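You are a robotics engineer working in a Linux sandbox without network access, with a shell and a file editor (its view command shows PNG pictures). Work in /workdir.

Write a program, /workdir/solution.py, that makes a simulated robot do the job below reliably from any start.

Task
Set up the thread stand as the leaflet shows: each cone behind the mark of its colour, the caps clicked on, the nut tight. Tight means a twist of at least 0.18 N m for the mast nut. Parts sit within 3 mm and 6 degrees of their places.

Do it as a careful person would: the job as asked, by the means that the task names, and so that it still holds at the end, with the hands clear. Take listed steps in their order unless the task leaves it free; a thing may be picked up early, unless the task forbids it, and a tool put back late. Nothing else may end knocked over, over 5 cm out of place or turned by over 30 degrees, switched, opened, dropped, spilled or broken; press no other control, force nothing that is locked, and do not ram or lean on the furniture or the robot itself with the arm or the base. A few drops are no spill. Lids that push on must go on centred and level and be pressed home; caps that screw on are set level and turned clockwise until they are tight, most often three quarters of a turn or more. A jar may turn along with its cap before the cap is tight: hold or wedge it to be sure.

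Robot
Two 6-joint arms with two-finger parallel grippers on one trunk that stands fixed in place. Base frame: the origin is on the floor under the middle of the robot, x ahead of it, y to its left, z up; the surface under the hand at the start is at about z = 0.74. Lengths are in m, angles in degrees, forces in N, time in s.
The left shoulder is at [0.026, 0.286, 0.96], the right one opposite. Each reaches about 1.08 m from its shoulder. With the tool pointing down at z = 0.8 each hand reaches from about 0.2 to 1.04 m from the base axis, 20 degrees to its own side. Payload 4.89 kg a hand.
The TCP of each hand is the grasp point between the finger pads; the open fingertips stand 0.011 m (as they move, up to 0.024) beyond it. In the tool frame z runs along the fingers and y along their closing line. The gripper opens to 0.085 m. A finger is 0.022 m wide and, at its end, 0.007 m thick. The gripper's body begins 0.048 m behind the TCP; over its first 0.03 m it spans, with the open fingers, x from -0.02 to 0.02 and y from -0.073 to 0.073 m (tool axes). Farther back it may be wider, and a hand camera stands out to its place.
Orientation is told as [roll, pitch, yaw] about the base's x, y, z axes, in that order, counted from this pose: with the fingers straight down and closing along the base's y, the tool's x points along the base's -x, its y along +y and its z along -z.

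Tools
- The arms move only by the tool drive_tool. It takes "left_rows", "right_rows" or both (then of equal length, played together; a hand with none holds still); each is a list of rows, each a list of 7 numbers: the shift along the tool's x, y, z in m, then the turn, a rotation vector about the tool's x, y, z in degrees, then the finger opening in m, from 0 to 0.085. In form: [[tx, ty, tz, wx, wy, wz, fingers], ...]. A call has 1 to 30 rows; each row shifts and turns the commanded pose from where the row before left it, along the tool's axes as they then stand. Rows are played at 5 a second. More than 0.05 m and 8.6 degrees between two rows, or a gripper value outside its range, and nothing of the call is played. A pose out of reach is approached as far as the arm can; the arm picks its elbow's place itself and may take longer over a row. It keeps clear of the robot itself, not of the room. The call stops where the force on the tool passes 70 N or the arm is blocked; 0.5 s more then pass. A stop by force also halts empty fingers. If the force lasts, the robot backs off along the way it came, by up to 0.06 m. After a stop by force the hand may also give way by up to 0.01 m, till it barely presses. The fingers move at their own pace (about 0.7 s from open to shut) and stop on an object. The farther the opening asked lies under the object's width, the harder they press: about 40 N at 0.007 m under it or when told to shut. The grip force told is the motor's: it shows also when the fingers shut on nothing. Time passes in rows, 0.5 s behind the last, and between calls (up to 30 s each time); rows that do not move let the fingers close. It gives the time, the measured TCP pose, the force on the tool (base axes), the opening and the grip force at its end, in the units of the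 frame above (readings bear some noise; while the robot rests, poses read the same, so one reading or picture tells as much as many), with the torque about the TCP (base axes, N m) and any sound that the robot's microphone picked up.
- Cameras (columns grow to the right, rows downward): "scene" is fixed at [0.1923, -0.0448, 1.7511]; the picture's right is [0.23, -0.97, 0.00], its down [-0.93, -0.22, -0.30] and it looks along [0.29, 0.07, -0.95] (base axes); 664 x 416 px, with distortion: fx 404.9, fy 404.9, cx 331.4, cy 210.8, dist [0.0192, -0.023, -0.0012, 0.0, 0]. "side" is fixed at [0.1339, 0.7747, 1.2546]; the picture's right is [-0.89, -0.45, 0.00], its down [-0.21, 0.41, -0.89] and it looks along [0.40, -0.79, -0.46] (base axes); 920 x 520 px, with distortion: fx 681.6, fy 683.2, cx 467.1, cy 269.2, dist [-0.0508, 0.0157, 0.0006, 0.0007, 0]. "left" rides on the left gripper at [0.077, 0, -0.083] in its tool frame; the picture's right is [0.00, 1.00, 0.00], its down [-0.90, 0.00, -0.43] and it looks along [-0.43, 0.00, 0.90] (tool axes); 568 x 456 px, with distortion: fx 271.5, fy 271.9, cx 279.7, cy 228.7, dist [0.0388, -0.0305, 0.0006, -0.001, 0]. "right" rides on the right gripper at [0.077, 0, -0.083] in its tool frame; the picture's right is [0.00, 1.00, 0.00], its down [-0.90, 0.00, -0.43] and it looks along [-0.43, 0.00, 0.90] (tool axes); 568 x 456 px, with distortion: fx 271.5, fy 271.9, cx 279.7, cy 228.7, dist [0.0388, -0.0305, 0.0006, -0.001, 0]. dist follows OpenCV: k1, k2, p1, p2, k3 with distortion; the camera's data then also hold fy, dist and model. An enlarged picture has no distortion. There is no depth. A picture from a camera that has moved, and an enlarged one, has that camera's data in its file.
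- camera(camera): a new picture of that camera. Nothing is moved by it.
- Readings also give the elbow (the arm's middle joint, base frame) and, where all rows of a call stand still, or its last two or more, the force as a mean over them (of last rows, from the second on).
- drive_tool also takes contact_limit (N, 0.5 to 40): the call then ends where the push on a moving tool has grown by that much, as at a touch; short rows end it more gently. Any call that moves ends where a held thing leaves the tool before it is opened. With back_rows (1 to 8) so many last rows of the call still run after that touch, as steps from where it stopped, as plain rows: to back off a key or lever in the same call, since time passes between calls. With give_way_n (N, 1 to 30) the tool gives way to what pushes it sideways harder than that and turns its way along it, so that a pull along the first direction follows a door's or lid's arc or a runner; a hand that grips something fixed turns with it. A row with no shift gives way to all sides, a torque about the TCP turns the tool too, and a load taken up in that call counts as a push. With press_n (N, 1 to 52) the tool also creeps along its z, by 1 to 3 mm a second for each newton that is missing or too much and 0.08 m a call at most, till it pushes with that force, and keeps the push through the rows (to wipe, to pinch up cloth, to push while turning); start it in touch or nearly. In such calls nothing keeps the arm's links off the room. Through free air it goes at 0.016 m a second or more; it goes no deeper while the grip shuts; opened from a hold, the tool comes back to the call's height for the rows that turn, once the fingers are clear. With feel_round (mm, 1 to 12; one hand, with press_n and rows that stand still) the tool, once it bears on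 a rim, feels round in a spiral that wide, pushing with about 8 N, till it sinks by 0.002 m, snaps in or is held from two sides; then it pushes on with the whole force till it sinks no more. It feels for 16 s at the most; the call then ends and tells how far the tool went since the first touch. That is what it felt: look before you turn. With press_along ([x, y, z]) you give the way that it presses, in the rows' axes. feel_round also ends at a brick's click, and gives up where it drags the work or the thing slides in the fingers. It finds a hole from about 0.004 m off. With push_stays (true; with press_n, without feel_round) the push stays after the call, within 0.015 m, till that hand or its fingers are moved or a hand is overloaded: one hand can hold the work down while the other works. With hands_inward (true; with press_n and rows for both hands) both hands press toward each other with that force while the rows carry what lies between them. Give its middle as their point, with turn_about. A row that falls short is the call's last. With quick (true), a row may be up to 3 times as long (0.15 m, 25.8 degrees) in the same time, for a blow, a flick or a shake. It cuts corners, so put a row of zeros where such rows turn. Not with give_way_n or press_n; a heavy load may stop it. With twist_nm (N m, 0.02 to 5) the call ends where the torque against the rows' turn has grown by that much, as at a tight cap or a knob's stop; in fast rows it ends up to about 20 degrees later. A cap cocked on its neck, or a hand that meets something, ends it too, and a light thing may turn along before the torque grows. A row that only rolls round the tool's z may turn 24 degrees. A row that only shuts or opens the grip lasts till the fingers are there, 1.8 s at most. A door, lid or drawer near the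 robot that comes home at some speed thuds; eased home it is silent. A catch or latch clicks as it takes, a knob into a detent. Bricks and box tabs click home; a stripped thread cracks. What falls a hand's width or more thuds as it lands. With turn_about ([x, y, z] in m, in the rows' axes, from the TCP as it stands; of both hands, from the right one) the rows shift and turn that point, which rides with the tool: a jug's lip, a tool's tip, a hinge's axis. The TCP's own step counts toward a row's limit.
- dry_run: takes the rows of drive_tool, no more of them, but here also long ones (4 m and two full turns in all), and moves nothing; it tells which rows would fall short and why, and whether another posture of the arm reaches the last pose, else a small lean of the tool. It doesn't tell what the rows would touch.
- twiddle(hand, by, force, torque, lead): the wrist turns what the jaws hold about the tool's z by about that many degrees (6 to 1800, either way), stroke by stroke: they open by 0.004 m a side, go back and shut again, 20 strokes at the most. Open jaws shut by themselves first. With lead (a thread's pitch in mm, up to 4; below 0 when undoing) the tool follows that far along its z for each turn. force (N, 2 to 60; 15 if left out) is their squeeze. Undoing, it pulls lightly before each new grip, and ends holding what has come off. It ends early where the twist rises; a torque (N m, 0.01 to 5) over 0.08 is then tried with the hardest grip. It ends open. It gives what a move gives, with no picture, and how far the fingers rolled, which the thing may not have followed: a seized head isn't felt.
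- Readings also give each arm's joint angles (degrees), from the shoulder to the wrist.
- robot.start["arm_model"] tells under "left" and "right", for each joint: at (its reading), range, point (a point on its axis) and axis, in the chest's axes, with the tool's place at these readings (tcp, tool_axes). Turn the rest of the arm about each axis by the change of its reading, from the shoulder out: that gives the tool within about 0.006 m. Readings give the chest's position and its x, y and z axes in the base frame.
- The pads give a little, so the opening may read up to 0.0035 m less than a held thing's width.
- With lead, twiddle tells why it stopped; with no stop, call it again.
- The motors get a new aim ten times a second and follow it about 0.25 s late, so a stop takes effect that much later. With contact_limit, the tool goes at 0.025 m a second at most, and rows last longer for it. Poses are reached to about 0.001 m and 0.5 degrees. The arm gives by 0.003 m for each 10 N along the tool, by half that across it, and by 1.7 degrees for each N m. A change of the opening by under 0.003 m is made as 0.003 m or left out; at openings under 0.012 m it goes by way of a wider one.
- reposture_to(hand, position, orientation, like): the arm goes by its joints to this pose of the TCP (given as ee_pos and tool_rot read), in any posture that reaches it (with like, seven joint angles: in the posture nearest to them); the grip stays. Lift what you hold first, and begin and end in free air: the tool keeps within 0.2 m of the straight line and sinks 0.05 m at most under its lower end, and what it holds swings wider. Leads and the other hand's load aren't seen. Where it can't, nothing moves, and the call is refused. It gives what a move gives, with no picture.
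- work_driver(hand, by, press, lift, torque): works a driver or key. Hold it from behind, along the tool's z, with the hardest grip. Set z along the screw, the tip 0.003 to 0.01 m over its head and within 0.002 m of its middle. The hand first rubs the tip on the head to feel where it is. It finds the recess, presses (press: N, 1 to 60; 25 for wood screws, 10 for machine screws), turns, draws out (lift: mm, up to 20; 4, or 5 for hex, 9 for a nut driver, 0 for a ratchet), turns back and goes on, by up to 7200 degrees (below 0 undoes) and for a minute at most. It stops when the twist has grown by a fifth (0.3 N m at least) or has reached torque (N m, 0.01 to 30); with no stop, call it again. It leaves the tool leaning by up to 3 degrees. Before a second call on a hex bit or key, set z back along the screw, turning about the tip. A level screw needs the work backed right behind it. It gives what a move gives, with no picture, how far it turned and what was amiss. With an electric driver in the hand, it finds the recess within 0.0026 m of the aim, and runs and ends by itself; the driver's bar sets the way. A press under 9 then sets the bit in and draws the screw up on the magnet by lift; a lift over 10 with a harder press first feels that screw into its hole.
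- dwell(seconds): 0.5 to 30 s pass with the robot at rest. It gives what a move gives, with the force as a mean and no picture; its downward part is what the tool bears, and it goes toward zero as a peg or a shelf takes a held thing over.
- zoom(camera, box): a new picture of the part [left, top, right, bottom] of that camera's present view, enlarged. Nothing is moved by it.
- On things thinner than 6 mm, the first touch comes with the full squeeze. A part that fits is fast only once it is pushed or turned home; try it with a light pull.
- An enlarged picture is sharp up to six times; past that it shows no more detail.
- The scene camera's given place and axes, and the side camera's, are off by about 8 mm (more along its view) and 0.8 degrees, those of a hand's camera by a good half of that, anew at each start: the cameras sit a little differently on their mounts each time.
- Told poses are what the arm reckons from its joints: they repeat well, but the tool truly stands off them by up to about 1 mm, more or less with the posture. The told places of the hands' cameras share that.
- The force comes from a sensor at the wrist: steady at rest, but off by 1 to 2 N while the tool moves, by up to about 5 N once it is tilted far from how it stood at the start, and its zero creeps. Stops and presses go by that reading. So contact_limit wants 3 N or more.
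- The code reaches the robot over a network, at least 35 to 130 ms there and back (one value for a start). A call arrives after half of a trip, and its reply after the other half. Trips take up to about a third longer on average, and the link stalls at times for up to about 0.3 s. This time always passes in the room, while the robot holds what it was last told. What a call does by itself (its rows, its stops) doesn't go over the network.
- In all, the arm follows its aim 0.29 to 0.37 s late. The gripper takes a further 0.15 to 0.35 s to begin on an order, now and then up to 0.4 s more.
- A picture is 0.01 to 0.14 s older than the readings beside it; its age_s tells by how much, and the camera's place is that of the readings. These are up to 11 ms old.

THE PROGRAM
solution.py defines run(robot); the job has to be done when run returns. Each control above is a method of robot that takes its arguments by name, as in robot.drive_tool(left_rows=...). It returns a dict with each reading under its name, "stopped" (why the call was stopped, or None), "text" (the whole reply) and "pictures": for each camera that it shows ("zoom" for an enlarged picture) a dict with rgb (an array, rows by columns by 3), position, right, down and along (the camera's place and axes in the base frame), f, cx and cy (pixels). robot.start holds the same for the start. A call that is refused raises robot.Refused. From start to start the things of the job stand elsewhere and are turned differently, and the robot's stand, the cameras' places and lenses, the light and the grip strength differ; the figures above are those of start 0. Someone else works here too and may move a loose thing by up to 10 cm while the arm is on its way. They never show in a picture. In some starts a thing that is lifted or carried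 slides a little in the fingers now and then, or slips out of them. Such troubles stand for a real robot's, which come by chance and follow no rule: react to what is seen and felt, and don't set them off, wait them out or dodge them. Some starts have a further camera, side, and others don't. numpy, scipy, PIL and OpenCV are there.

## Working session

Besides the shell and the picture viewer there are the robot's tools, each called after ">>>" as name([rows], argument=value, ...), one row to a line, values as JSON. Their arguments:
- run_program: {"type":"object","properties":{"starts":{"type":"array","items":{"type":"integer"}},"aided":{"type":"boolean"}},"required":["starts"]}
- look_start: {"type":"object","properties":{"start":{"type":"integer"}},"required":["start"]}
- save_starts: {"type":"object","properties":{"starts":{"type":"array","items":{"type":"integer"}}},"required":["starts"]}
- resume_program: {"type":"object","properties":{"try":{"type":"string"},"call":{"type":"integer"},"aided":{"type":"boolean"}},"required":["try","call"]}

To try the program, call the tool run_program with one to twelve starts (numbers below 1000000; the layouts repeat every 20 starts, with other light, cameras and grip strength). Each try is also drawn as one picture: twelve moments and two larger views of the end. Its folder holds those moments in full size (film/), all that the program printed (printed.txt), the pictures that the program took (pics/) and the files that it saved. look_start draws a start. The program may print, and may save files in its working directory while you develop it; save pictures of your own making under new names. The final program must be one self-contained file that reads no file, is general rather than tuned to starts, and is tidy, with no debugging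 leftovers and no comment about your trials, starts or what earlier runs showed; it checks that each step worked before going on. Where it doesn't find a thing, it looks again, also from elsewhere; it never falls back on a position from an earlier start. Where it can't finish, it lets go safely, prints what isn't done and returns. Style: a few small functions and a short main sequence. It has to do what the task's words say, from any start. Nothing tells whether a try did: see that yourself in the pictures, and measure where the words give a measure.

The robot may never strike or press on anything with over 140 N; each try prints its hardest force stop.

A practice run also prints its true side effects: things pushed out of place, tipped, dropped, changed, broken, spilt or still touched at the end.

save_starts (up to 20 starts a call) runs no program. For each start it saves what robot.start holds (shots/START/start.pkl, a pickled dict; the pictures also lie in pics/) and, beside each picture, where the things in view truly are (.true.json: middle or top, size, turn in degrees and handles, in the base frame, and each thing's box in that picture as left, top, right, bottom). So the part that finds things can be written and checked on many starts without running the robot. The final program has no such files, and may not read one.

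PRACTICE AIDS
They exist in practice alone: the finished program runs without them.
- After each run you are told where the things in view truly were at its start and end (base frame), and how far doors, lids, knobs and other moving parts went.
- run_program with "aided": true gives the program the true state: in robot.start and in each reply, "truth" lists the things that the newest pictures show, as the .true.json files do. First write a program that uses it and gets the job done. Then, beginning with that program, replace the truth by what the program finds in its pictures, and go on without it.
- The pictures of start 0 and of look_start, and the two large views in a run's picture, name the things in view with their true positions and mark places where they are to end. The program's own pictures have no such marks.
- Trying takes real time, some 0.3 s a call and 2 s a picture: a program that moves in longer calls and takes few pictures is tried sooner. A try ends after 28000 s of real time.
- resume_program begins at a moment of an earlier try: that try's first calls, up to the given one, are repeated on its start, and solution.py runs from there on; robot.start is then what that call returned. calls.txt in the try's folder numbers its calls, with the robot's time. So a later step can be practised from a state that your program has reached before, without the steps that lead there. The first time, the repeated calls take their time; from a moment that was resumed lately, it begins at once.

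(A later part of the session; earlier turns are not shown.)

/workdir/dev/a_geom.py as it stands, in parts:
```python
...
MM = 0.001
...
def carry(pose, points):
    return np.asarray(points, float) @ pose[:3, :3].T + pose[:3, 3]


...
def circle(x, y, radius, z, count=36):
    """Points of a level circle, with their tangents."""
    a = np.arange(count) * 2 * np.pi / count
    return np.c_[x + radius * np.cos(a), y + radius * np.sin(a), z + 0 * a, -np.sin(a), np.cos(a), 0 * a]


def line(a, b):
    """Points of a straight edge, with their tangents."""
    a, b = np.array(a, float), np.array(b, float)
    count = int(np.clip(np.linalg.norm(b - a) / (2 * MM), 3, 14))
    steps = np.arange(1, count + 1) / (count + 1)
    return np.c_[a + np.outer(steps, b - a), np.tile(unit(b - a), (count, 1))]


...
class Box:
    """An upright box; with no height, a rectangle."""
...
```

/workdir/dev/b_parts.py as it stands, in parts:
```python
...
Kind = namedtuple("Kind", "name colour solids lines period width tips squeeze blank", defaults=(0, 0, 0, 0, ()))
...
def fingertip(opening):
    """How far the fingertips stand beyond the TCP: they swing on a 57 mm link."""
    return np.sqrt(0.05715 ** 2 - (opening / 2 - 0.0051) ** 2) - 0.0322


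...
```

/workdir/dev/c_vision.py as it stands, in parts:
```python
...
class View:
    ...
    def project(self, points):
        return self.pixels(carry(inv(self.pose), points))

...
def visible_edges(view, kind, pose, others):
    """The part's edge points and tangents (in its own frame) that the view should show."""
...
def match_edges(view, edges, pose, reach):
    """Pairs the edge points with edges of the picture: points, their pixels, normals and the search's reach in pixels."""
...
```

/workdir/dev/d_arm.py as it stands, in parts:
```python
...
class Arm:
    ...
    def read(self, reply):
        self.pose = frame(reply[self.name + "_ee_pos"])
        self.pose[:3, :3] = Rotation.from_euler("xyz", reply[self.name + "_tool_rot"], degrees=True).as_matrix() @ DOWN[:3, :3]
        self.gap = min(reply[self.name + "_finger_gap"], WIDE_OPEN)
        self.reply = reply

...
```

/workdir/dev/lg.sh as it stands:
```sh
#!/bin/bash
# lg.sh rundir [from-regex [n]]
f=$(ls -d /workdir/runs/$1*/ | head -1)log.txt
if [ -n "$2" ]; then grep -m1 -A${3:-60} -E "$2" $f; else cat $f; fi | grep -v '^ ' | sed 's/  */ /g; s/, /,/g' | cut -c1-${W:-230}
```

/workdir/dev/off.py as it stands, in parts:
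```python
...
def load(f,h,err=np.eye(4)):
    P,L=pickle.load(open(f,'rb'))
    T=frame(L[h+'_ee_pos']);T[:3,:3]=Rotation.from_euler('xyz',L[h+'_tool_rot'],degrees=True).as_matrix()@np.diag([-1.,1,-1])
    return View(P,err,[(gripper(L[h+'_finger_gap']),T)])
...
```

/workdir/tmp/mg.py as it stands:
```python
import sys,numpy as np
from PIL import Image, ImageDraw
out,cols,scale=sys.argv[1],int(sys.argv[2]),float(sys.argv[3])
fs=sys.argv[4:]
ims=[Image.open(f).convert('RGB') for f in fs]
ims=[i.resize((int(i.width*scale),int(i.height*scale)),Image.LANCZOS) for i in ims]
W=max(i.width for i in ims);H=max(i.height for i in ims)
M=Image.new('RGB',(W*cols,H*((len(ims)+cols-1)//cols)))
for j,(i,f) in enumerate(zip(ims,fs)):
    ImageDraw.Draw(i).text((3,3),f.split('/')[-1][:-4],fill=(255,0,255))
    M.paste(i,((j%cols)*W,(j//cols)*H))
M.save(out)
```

>>> resume_program(try="runs/007_start0", call=40)

```text
start 0: the program ran to its end; ended at 417 s after 174 calls; force stops 0; side effects: none; picture: runs/010_start0/film.png
truly, at the start (base frame, m): thread stand base middle [0.608, -0.043, 0.801], turned -88.0 degrees; cone cushion middle [0.439, 0.239, 0.744], turned -77.0 degrees; cone holder middle [0.432, -0.094, 0.758], turned 77.0 degrees; thread cone middle [0.718, 0.184, 0.782], turned 179.0 degrees; cone cushion middle [0.42, -0.277, 0.744], turned -156.0 degrees; cone holder middle [0.65, 0.431, 0.758], turned -27.0 degrees; thread cone middle [0.631, 0.182, 0.782], turned -88.0 degrees; cone cushion middle [0.506, 0.142, 0.744], turned 145.0 degrees; cone holder middle [0.549, 0.336, 0.758], turned -59.0 degrees; thread cone middle [0.839, 0.259, 0.782], turned -104.0 degrees; cone cushion middle [0.49, 0.055, 0.744], turned 93.0 degrees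; cone holder middle [0.54, 0.241, 0.758], turned 50.0 degrees; thread cone middle [0.636, 0.28, 0.782], turned -71.0 degrees; mast foot middle [0.659, -0.25, 0.795], turned -86.0 degrees; mast rod middle [0.663, -0.31, 0.802], turned -86.0 degrees; thread guide bar middle [0.71, -0.068, 0.745], turned 99.0 degrees
truly, at the end (base frame, m): thread stand base middle [0.604, -0.043, 0.801], turned -87.0 degrees; cone cushion middle [0.61, 0.009, 0.758], turned -162.0 degrees; cone holder middle [0.615, -0.095, 0.781], turned 155.0 degrees; thread cone middle [0.607, 0.079, 0.805], turned 91.0 degrees; cone cushion middle [0.615, -0.094, 0.758], turned -66.0 degrees; cone holder middle [0.609, 0.009, 0.781], turned -104.0 degrees; thread cone middle [0.631, 0.182, 0.782], turned -88.0 degrees; cone cushion middle [0.606, 0.079, 0.758], turned 24.0 degrees; cone holder middle [0.606, 0.079, 0.781], turned -151.0 degrees; thread cone middle [0.839, 0.259, 0.782], turned -104.0 degrees; cone cushion middle [0.618, -0.165, 0.758], turned -172.0 degrees; cone holder middle [0.618, -0.165, 0.781], turned 145.0 degrees; thread cone middle [0.636, 0.28, 0.782], turned -71.0 degrees; mast foot middle [0.659, -0.25, 0.795], turned -86.0 degrees; mast rod middle [0.663, -0.31, 0.802], turned -86.0 degrees; thread guide bar middle [0.71, -0.068, 0.745], turned 99.0 degrees
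Traceback (most recent call last):
  File "solution.py", line 1064, in run
    for step in steps(bench.colours)[len(bench.fitted):]: assemble(arms, bench, step)
                                                          ~~~~~~~~^^^^^^^^^^^^^^^^^^^
  File "solution.py", line 1056, in assemble
    return _assemble(arms, bench, step)
  File "solution.py", line 961, in assemble
    _, i, arm = min(options, key=lambda option: option[0])
                ~~~^^^^^^^^^^^^^^^^^^^^^^^^^^^^^^^^^^^^^^^
ValueError: min() iterable argument is empty
```

```bash
cd /workdir && W=200 dev/lg.sh 010 | grep -E "STEP|STOP|press_n|contact_limit': 6|sight_held|check" -A1 | grep -vE "^--|> |off goal" | cut -c1-190 | tail -75
```

```text
[40|1s] ==== STEP 0 cushion loose: hol55,34 hol65,43 red84,26 cus42,-28 cap50,-29 cap51,-36 cap52,-20 cap58,-27 rac66,-28 nut73,-31 cus49,6 cus51,14 yel72,19 gre63,19 blu64,28 gui71,-7 cus44
[52|17s] fit cushion share 0.88 (611.6,79.2,880.3|[ 0.4 0.1 -88.4]) d (-0.0,-0.8,-0.3|[ 0.2 0.2 -0. ])
[55|22s] drive l 2 {'contact_limit': 6} t 88.1 [0.613,0.0783,0.8221] [0.0,0.3,-88.9] F [-0.1,0.2,0.9] gap 0.0476 16.2 Tq [-0.02,-0.02,0.02] 
[56|24s] drive l 1 t 89.7 [0.6131,0.0783,0.8221] [-0.5,0.2,-88.9] F [-0.5,0.3,0.6] gap 0.0661 0.1 Tq [-0.02,-0.07,0.02] 
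[58|25s] fit cushion share 0.79 (612.1,79.3,754.7|[ -0.1 -0. -88.1]) d (-0.2,-0.2,-0.3|[-0. -0.1 0. ])
[58|25s] ==== STEP 1 cushion loose: hol55,34 hol65,43 red84,26 cus42,-28 cap50,-29 cap51,-36 cap52,-20 cap58,-27 rac66,-28 nut73,-31 blu64,28 gui71,-7 hol43,-10 cus44,24 cus49,6 hol54,24 yel
[70|42s] fit cushion share 0.72 (613.9,9.7,882.5|[ 0.5 0.8 -87.9]) d (-0.9,-0.7,1.1|[ 0. 0.9 -0. ])
[73|46s] drive l 2 {'contact_limit': 6} t 114.0 [0.6152,0.0088,0.8842] [-0.1,-0.8,-88.4] F [0.4,0.8,-0.9] gap 0.0473 14.4 Tq [-0.02,-0.02,0.0] STOP stopped in row 1 (left hand): the force on
[74|74s] drive l 5 {'press_n': 8,'feel_round': 4} t 131.2 [0.6157,0.0094,0.8142] [0.1,-1.2,-88.1] F [-0.6,-0.1,-0.1] gap 0.0468 13.5 Tq [0.03,-0.07,0.02] STOP the left tool went since the fi
[75|76s] drive l 1 t 132.5 [0.6159,0.0094,0.8142] [0.1,-1.2,-88.1] F [-0.3,-0.3,-0.4] gap 0.0664 0.0 Tq [0.05,-0.04,0.01] 
[77|77s] fit cushion share 0.8 (615.1,9.9,755.0|[ -0.1 -0.1 -88.1]) d (-0.6,1.0,-0.1|[ 0. -0.1 -0. ])
[77|77s] ==== STEP 2 cushion loose: hol55,34 hol65,43 red84,26 cus42,-28 cap50,-29 cap51,-36 cap52,-20 cap58,-27 rac66,-28 nut73,-31 gui71,-7 hol43,-10 hol54,24 yel72,18 cap64,20 blu64,28 cu
[78|79s] drive l 17 t 138.6 [0.4205,0.4796,1.1008] [0.1,0.1,0.1] F [0.4,0.0,-0.3] gap 0.0851 0.0 Tq [0.03,0.05,0.01] 
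[90|96s] fit cushion share 0.83 (616.2,-93.3,882.5|[ 0.1 -0.1 91.8]) d (1.1,1.4,0.2|[-0.2 -0.2 -0. ])
[93|101s] drive r 2 {'contact_limit': 6} t 162.9 [0.6179,-0.0949,0.8215] [0.2,0.0,91.8] F [-0.3,0.0,0.1] gap 0.0476 16.8 Tq [0.01,-0.04,0.01] 
[94|103s] drive r 1 t 164.2 [0.6179,-0.095,0.8215] [0.2,0.0,91.8] F [-0.4,0.1,0.2] gap 0.0661 0.0 Tq [0.0,-0.06,0.01] 
[96|105s] fit cushion share 0.83 (616.6,-94.1,754.9|[ 0.3 0.1 -88.7]) d (-0.1,-0.2,-0.4|[0.1 0.3 0. ])
[96|105s] ==== STEP 3 cushion loose: hol55,34 hol65,43 red84,26 nut73,-31 gui71,-7 hol54,24 yel72,18 cap64,20 blu64,28 cus49,6 hol43,-9 cap50,-29 cap51,-36 cap58,-27 rac66,-28 cap52,-21
[108|121s] fit cushion share 0.88 (616.1,-163.4,883.7|[-0.3 -0.5 91.2]) d (1.2,1.2,0.5|[-0.3 -0.3 -0. ])
[111|124s] drive r 2 {'contact_limit': 6} t 188.8 [0.6201,-0.1647,0.8843] [0.3,0.7,91.2] F [-0.7,-0.3,-0.3] gap 0.0479 15.0 Tq [0.03,0.0,0.0] STOP stopped in row 1 (right hand): the force on
[112|143s] drive r 5 {'press_n': 8,'feel_round': 4} t 199.6 [0.6192,-0.1658,0.8137] [0.0,0.7,90.8] F [-0.9,-1.1,1.3] gap 0.0479 15.4 Tq [0.05,-0.08,-0.01] STOP the right tool went since the 
[113|146s] drive r 1 t 201.1 [0.6193,-0.1657,0.8137] [0.0,0.7,90.8] F [-0.2,-0.3,0.3] gap 0.0664 0.1 Tq [0.03,-0.05,-0.01] 
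[115|147s] fit cushion share 0.86 (618.3,-164.9,754.9|[ 0.2 0.1 -88.7]) d (0.9,-0.3,-0.4|[ 0.1 0.2 -0. ])
[115|147s] ==== STEP 4 holder loose: hol65,43 red84,26 nut73,-31 gui71,-7 yel72,18 cap64,20 blu64,28 hol43,-9 cap51,-36 rac66,-28 hol54,24 hol55,34 cap50,-29 cap58,-27 cap52,-21
[116|149s] drive r 17 t 207.2 [0.4201,-0.4789,1.1001] [0.1,-0.2,0.2] F [0.0,0.3,0.8] gap 0.0851 0.1 Tq [-0.04,0.0,0.0] 
[128|164s] fit holder share 0.58 (612.1,78.1,881.6|[ 1.2 -0.2 -88.7]) d (0.9,-0.5,-0.3|[ 0.6 0.5 -0. ])
[131|169s] drive l 3 {'contact_limit': 6} t 228.5 [0.6144,0.0801,0.8867] [-0.8,0.0,-88.7] F [-0.5,0.3,-0.3] gap 0.0249 34.2 Tq [-0.08,-0.01,-0.01] STOP stopped in row 2 (left hand): the forc
[132|236s] drive l 5 {'press_n': 8,'feel_round': 4} t 253.2 [0.6059,0.0792,0.8142] [-0.4,-0.1,-88.2] F [2.4,6.1,6.2] gap 0.0241 24.3 Tq [0.15,-0.13,0.05] the left tool went since the first t
[133|239s] drive l 1 t 255.0 [0.6059,0.0793,0.8142] [-0.4,-0.2,-88.3] F [-0.3,0.0,0.4] gap 0.0384 0.0 Tq [0.01,-0.03,0.0] 
[136|241s] fit holder share 0.17 (614.6,79.9,764.3|[ 1.4 0.6 -88.4]) d (-0.5,1.6,-0.1|[0.5 1.2 0. ])
[136|241s] ==== STEP 5 holder loose: nut73,-31 gui71,-7 hol43,-9 cap51,-36 rac66,-28 cap50,-29 cap58,-27 cap52,-21 hol54,24 hol65,43 red85,26 blu64,28 yel72,18 cap64,19
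[148|255s] fit holder share 0.62 (614.6,7.8,880.8|[ -0.2 -0.3 -88.5]) d (1.0,-0.7,-0.5|[-0.1 -0.5 -0. ])
[151|259s] drive l 3 {'contact_limit': 6} t 279.8 [0.6156,0.0084,0.9114] [0.1,0.9,-88.5] F [-0.6,0.7,0.4] gap 0.0244 29.9 Tq [-0.11,-0.13,0.0] STOP stopped in row 1 (left hand): the force on
[152|291s] drive l 5 {'press_n': 8,'feel_round': 4} t 294.8 [0.61,0.0089,0.8315] [-0.8,0.6,-88.1] F [0.3,0.9,0.3] gap 0.0244 29.7 Tq [-0.12,0.05,0.0] the left tool went since the first touch
[153|292s] drive l 1 t 296.1 [0.61,0.0089,0.8315] [-0.8,0.6,-88.1] F [0.2,0.7,0.4] gap 0.0384 0.1 Tq [-0.09,0.04,-0.01] 
[155|293s] fit holder share 0.16 (614.2,8.8,765.8|[ -1.1 -0.4 -87.7]) d (-0.4,-0.7,1.9|[-0.5 -1. 0. ])
[155|293s] ==== STEP 6 holder loose: nut73,-31 gui71,-7 hol43,-9 cap51,-36 rac66,-28 cap50,-29 cap58,-27 cap52,-21 hol54,24 red85,26 blu64,28 yel72,18 cap64,19
[156|295s] drive l 17 t 302.2 [0.4213,0.4801,1.0991] [0.0,0.1,0.0] F [-0.3,-0.8,-0.3] gap 0.0848 0.0 Tq [0.15,-0.04,0.0] 
[168|309s] fit holder share 0.68 (617.6,-92.5,883.3|[ 0.2 -0.6 92.3]) d (1.5,1.1,-0.4|[ 0. -0.5 0. ])
[171|313s] drive r 3 {'contact_limit': 6} t 323.9 [0.6208,-0.0966,0.9104] [0.1,0.7,92.8] F [0.5,0.1,1.5] gap 0.0252 34.8 Tq [-0.02,0.0,0.01] STOP stopped in row 1 (right hand): the force on 
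[172|354s] drive r 5 {'press_n': 8,'feel_round': 4} t 338.0 [0.6146,-0.0951,0.8301] [0.6,1.9,92.8] F [-0.1,0.3,0.2] gap 0.0244 32.4 Tq [-0.03,-0.01,0.01] the right tool went since the first 
[173|357s] drive r 1 t 339.4 [0.6146,-0.0951,0.8301] [0.6,1.9,92.8] F [-0.3,-0.1,0.5] gap 0.0384 0.2 Tq [0.01,-0.05,0.0] 
[175|359s] fit holder share 0.19 (618.5,-95.4,762.8|[ -0.1 0.6 -87.6]) d (-0.4,-0.7,-1.2|[-0.4 0.3 0. ])
[175|359s] ==== STEP 7 holder loose: nut73,-31 gui71,-7 rac66,-28 cap50,-29 cap58,-27 hol54,24 red85,26 blu64,28 yel72,18 cap64,19 cap51,-36 cap52,-21
[176|361s] drive r 17 t 345.5 [0.419,-0.4802,1.1003] [-0.1,0.0,0.1] F [-0.3,0.6,0.0] gap 0.0848 0.1 Tq [-0.08,-0.05,0.01] 
[188|376s] fit holder share 0.43 (621.7,-164.1,883.6|[-0.5 0.8 92.4]) d (1.6,1.0,0.2|[-0.2 0.9 -0. ])
[191|380s] drive l 3 {'contact_limit': 6} t 367.2 [0.6247,-0.1663,0.9109] [0.0,-0.9,92.4] F [-0.6,0.5,0.7] gap 0.0255 38.7 Tq [-0.08,-0.1,-0.01] STOP stopped in row 1 (left hand): the force 
[192|418s] drive l 5 {'press_n': 8,'feel_round': 4} t 382.3 [0.6186,-0.166,0.831] [0.2,-0.1,92.4] F [-0.4,-0.1,0.0] gap 0.0255 39.0 Tq [0.04,-0.05,-0.01] the left tool went since the first t
[193|419s] drive l 1 t 383.7 [0.6186,-0.166,0.831] [0.2,-0.1,92.4] F [-0.4,-0.1,0.1] gap 0.0375 0.1 Tq [0.04,-0.05,-0.01] 
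[195|421s] fit holder share 0.15 (622.8,-163.9,765.8|[ 0.2 0.8 -86.9]) d (0.4,-0.5,1.8|[-0.4 0.6 -0. ])
[195|421s] ==== STEP 8 yellow cone loose: nut73,-31 gui71,-7 rac66,-28 yel72,18 cap51,-36 gre63,18 red85,26 blu64,28 cap50,-29 cap58,-27 cap52,-21
[207|436s] fit yellow cone share 0.68 (609.0,79.1,882.2|[ 0. -0.3 -86.7]) d (0.8,-1.0,0.0|[ 0. -0.2 -0. ])
[210|443s] drive l 3 {'contact_limit': 6} t 409.6 [0.6147,0.0795,0.8877] [-0.4,0.2,-87.2] F [-0.5,0.2,-0.2] gap 0.0395 30.9 Tq [-0.02,-0.05,0.0] STOP stopped in row 3 (left hand): the force 
[211|462s] drive l 5 {'press_n': 8,'feel_round': 4} t 414.4 [0.6121,0.0793,0.853] [-2.9,0.2,-87.2] F [-1.5,0.8,1.4] gap 0.0395 30.7 Tq [-0.02,-0.1,0.0] STOP the left tool went since the firs
[212|466s] drive l 1 t 415.7 [0.6122,0.0792,0.852] [-2.9,0.2,-87.2] F [-0.2,0.7,-0.2] gap 0.0524 0.0 Tq [-0.09,-0.04,0.0] 
[214|468s] fit yellow cone share 0.39 (613.0,79.7,763.9|[ 0.5 -0.3 -87.7]) d (-0.5,0.3,0.0|[0.6 0.1 0. ])
[214|468s] ==== STEP 9 green cone loose: gui71,-7 cap51,-36 cap50,-29 cap58,-27 cap52,-21 red84,26 blu64,28 cap64,19 rac66,-28 nut73,-31
[214|468s] Traceback (most recent call last):
```

```bash
cd /workdir && dev/lg.sh 010 | grep -E "fit stand" | cut -c1-120; grep -E "^\[(74|132|152|211)\|" runs/010_start0/log.txt | sed 's/.*Tq//' ; python3 tmp/mg.py tmp/a.png 3 0.9 runs/010_start0/f{126,128,146,147,207,214}.jpg
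```

```text
[50|16s] fit stand share 0.88 (608.3,-43.3,740.8|[ -0. -0. -88.1]) d (0.4,0.9,-0.0|[-0. -0. 0.5])
[51|17s] fit stand share 0.87 (608.3,-43.0,741.0|[ -0. 0. -88.1]) d (-0.3,0.0,0.2|[-0. 0. 0.])
[68|40s] fit stand share 0.95 (607.7,-42.9,740.9|[ -0. 0. -88.1]) d (-0.1,-0.5,-0.1|[-0. 0. -0.])
[69|42s] fit stand share 0.97 (607.8,-43.0,741.1|[ -0. 0. -88.1]) d (0.0,0.1,0.2|[-0. 0. 0.])
[88|94s] fit stand share 0.79 (607.8,-42.5,741.1|[ -0. 0. -88.8]) d (-0.4,-0.0,-0.0|[-0. -0. -0.6])
[89|95s] fit stand share 0.79 (607.7,-42.4,741.3|[ -0. 0. -88.7]) d (-0.2,-0.1,0.2|[-0. 0. 0.])
[106|119s] fit stand share 0.93 (608.0,-42.0,741.2|[ -0. 0. -88.7]) d (-0.3,0.2,-0.1|[-0. 0. 0.])
[107|120s] fit stand share 0.91 (607.9,-42.2,741.3|[ -0. 0. -88.7]) d (0.1,-0.0,0.1|[-0. 0. -0.])
[126|163s] fit stand share 0.79 (608.5,-42.9,741.3|[ -0. 0. -88.5]) d (0.8,0.6,-0.0|[0. 0. 0.3])
[127|164s] fit stand share 0.84 (608.4,-42.8,741.4|[ -0. 0. -88.4]) d (-0.1,-0.0,0.1|[-0. 0. 0.])
[146|254s] fit stand share 0.37 (609.0,-43.9,741.2|[ -0. 0. -87.7]) d (1.1,0.6,-0.3|[ 0. -0. 0.7])
[147|255s] fit stand share 0.34 (609.0,-43.8,740.9|[ -0. 0. -87.7]) d (-0.1,-0.1,-0.2|[-0. -0. 0.])
[166|307s] fit stand share 0.43 (608.8,-44.2,741.0|[ -0. 0. -87.5]) d (0.4,-0.2,0.1|[0. 0. 0.2])
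[167|308s] fit stand share 0.37 (609.0,-44.2,741.1|[ 0. 0. -87.6]) d (-0.1,0.2,0.0|[ 0. 0. -0.1])
[186|374s] fit stand share 0.44 (608.5,-41.8,741.0|[ -0. 0. -87.]) d (-2.4,-0.5,-0.1|[-0. -0. 0.6])
[187|375s] fit stand share 0.38 (608.6,-42.1,741.0|[ 0. 0. -86.9]) d (0.3,0.1,-0.0|[ 0. -0. 0.1])
[205|434s] fit stand share 0.45 (609.6,-43.0,740.9|[ 0. 0. -87.6]) d (1.0,0.9,-0.1|[ 0. 0. -0.7])
[206|435s] fit stand share 0.37 (609.6,-43.1,740.9|[ 0. 0. -87.7]) d (0.0,0.0,-0.0|[ 0. 0. -0.1])
 [0.03, -0.07, 0.02] STOP the left tool went since the first touch: [0.0004, 0.0009, 0.0] / stopped in row 5 (left hand): it sank and bears again, or is held from two sides; the commanded pose is now the measured one
 [0.15, -0.13, 0.05]  the left tool went since the first touch: [-0.0077, -0.0008, 0.0]
 [-0.12, 0.05, 0.0]  the left tool went since the first touch: [-0.0054, 0.0004, -0.0799]
 [-0.02, -0.1, 0.0] STOP the left tool went since the first touch: [-0.0029, 0.0001, -0.0346] / stopped in row 5 (left hand): it sank and bears again, or is held from two sides; the commanded pose is now the measured one
```

View /workdir/tmp/a.png

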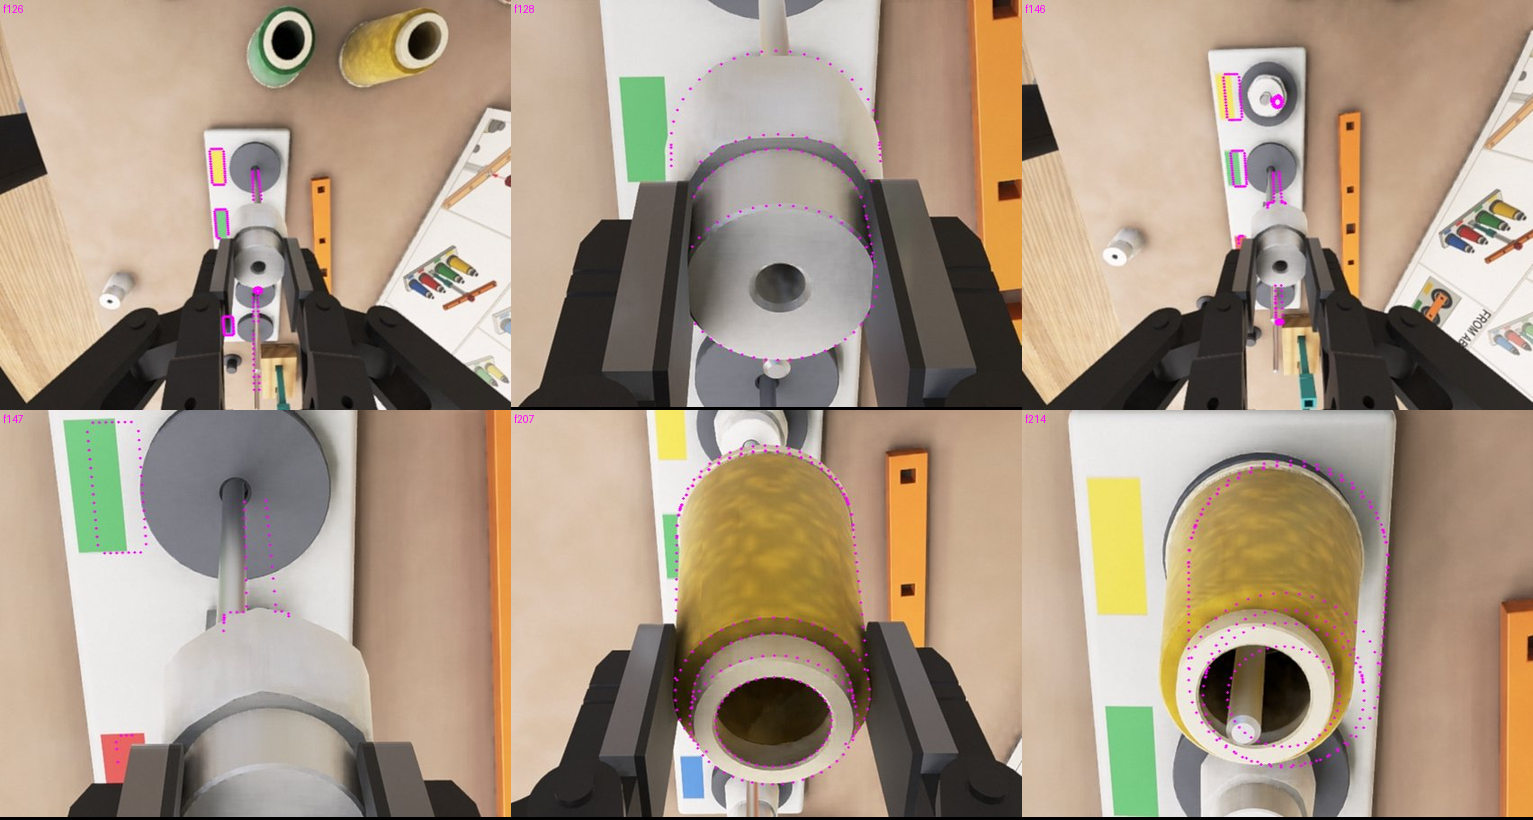

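```bash
cd /workdir && cat > tmp/t6.py <<'EOF'
exec(open('/workdir/dev/off.py').read())
CAL=pickle.load(open('tmp/cal.pkl','rb'))
ims=[]
for i,h,k in[(20,'left',0),(28,'right',1)]:
    v=load(f'runs/006_start{i}/cal_{h}{k}.pkl',h,CAL[i,h][0]);T=v.blockers[0][1];v.blockers=[]
    tip=fingertip(.085)/MM
    K=Kind('f',None,[Box(22,7,tip-38,tip,0,s*46) for s in(-1,1)],[])
    E=visible_edges(v,K,T,());u=v.project(carry(T,E[:,:3]))
    S=5;x0,y0=95,255
    im=cv2.resize(v.rgb[y0:y0+130,x0:x0+370],None,fx=S,fy=S,interpolation=cv2.INTER_CUBIC)
    im=np.uint8((im/255)**.7*255)
    for p in u: cv2.circle(im,tuple(int(a) for a in (p-[x0,y0]+.5)*S),2,(255,0,255),-1)
    ims.append(im)
Image.fromarray(np.vstack(ims)).save('tmp/a.png')
EOF
python3 tmp/t6.py
```

```text
(no output)
```

View /workdir/tmp/a.png

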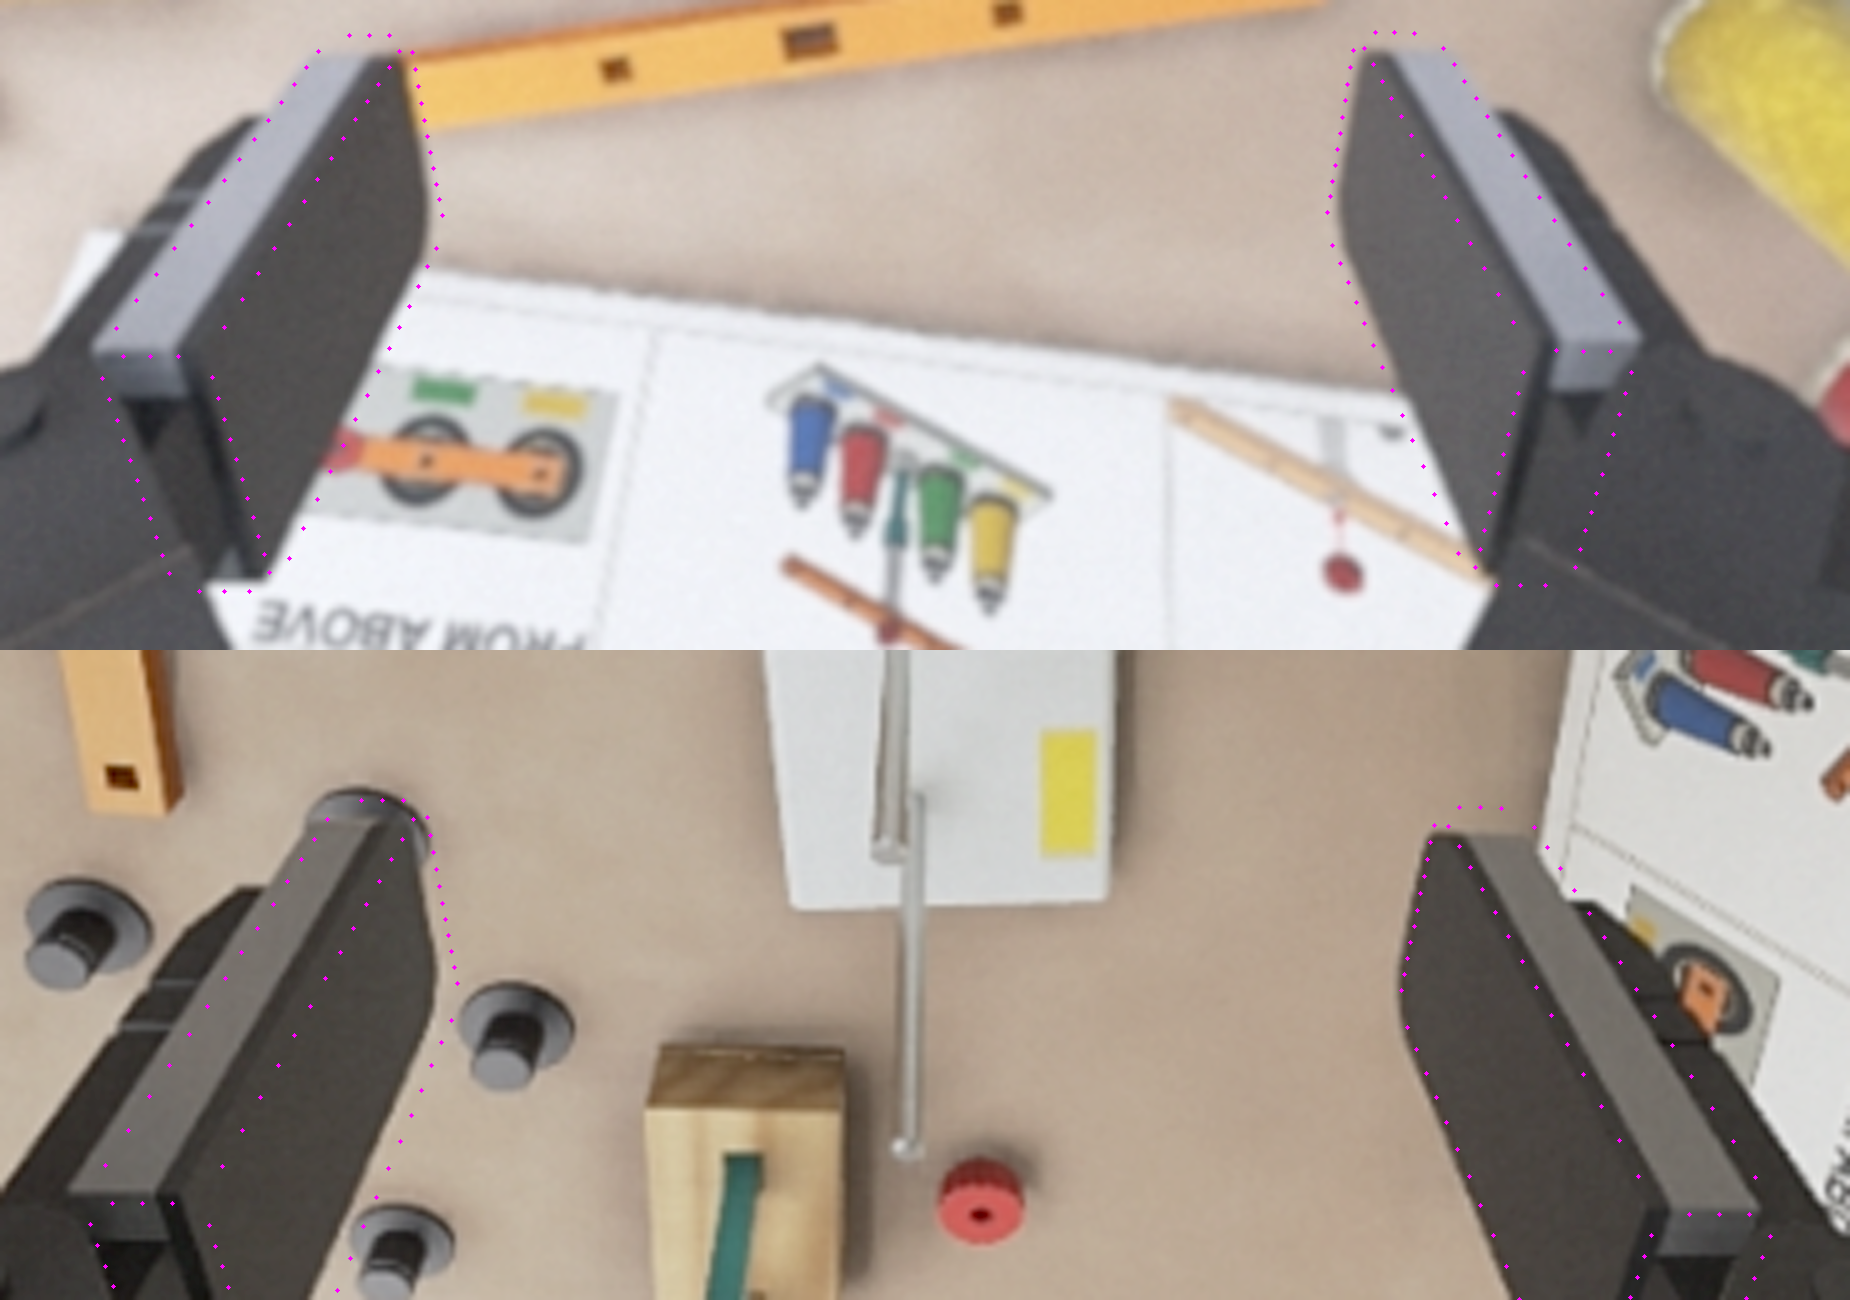

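```bash
cd /workdir && cat > tmp/t7.py <<'EOF'
exec(open('/workdir/dev/off.py').read())
CAL=pickle.load(open('tmp/cal.pkl','rb'))
def lines(p,h=42.55):
    a,b,c,d,e,f=p
    L=[]
    for s in(-1,1):
        L.append([line(*(MM*np.array(q))) for q in[[(-11,s*(h+e),-22),(-11,s*(h+e),4)],[(-8,s*(h+f),11),(8,s*(h+f),11)],[(11,s*(h+1.5),11+a),(11,s*(h+6),11+a)],[(11,s*(h+2),-27+b),(11,s*(h+6.5),-27+b)],
           [(11,s*(h+c),-23),(11,s*(h+c),5)],[(11,s*(h+7+d),-23),(11,s*(h+7+d),5)]]])
    return L
V={k:[load(f'runs/006_start{k[0]}/cal_{k[1]}{j}.pkl',k[1],CAL[k][0]) for j in range(5)] for k in CAL}
p=np.array([-2,0,1.5,.5,.3,.3]);idx=[4,5,0,1,2,3]
for it,reach in enumerate((2,1.5,1.3,1.3)):
    R=np.zeros((len(V),2,6))
    L=lines(p);L2=lines(p+.1)
    for n,(k,vs) in enumerate(V.items()):
        for s in(0,1):
            for j in range(6):
                o=[]
                for v in vs:
                    T=v.blockers[0][1];pts,px,nr,_=match_edges(v,L[s][j],T,reach*MM)
                    if len(pts)==0:continue
                    d=(L2[s][j]-L[s][j])[0,:3]
                    u=v.project(carry(T,pts));sl=((v.project(carry(T,pts+d))-u)*nr).sum(1)/.1
                    o+=list(((px-u)*nr).sum(1)/sl)
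                R[n,s,j]=np.median(o) if o else np.nan
    m=np.nanmean(R,(0,1));p[idx]+=m
    print(p,'sym sd',np.nanstd(R.mean(1),0),'anti sd',np.nanstd((R[:,0]-R[:,1])/2,0),np.nanmean((R[:,0]-R[:,1])/2,0))
print(np.c_[R.mean(1),(R[:,0]-R[:,1])/2][:12])
EOF
python3 tmp/t7.py
```

```text
[-3.16 -0.08  1.49  0.62  0.16  0.46] sym sd [0.37 0.34 0.73 0.5  0.52 0.32] anti sd [0.53 0.48 0.33 0.19 0.53 0.27] [-0.08 -0.1  -0.01 -0.02 -0.12  0.03]
[-3.69 -0.1   1.45  0.67  0.1   0.53] sym sd [0.26 0.27 0.57 0.43 0.38 0.28] anti sd [0.4  0.39 0.34 0.15 0.43 0.24] [ 0.05 -0.03  0.03 -0.02  0.    0.01]
[-3.94 -0.1   1.49  0.71  0.11  0.58] sym sd [0.26 0.22 0.52 0.41 0.29 0.27] anti sd [0.33 0.33 0.32 0.16 0.31 0.23] [ 0.05  0.03  0.01 -0.02  0.03  0.  ]
[-4.12 -0.1   1.51  0.73  0.14  0.6 ] sym sd [0.24 0.24 0.56 0.41 0.29 0.27] anti sd [0.34 0.32 0.31 0.16 0.32 0.22] [ 0.06  0.01  0.03 -0.02  0.04 -0.  ]
[[ 0.48  0.05  0.15  0.74  0.33  0.09  0.29  0.2   0.51 -0.23  0.33 -0.2 ]
 [-0.14 -0.3  -0.22 -0.17 -0.1  -0.31  0.42  0.4  -0.21 -0.03  0.53 -0.22]
 [-0.14 -0.29 -0.27  0.05 -0.11 -0.35  0.48  0.56  0.07 -0.36  0.56  0.26]
 [-0.36  0.03 -1.37 -0.71 -0.52 -0.14  0.18 -0.01  0.26 -0.01  0.06  0.26]
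 [ 0.28 -0.04  0.11 -0.06  0.59  0.62 -0.11  0.08  0.03  0.01  0.21  0.28]
 [-0.1   0.04 -0.06 -0.1   0.01 -0.16  0.41  0.37  0.36  0.1   0.42 -0.24]
 [ 0.02  0.11 -0.67  0.22  0.18  0.2  -0.16 -0.06 -0.15  0.03  0.13 -0.19]
 [-0.16 -0.02 -1.05 -0.59 -0.38  0.17  0.05 -0.03 -0.16 -0.18  0.05  0.1 ]
 [ 0.23  0.11 -0.12  0.19  0.04  0.41 -0.18 -0.27  0.1  -0.11 -0.21  0.05]
 [ 0.31 -0.24  0.43  0.58  0.49  0.02 -0.39 -0.37 -0.11  0.15 -0.4   0.11]
 [-0.46 -0.05 -0.66  0.05 -0.29  0.42  0.02 -0.15 -0.45 -0.08 -0.34 -0.2 ]
 [ 0.01 -0.1   0.24  0.38  0.17  0.1  -0.62 -0.3   0.03  0.13 -0.44 -0.2 ]]
```

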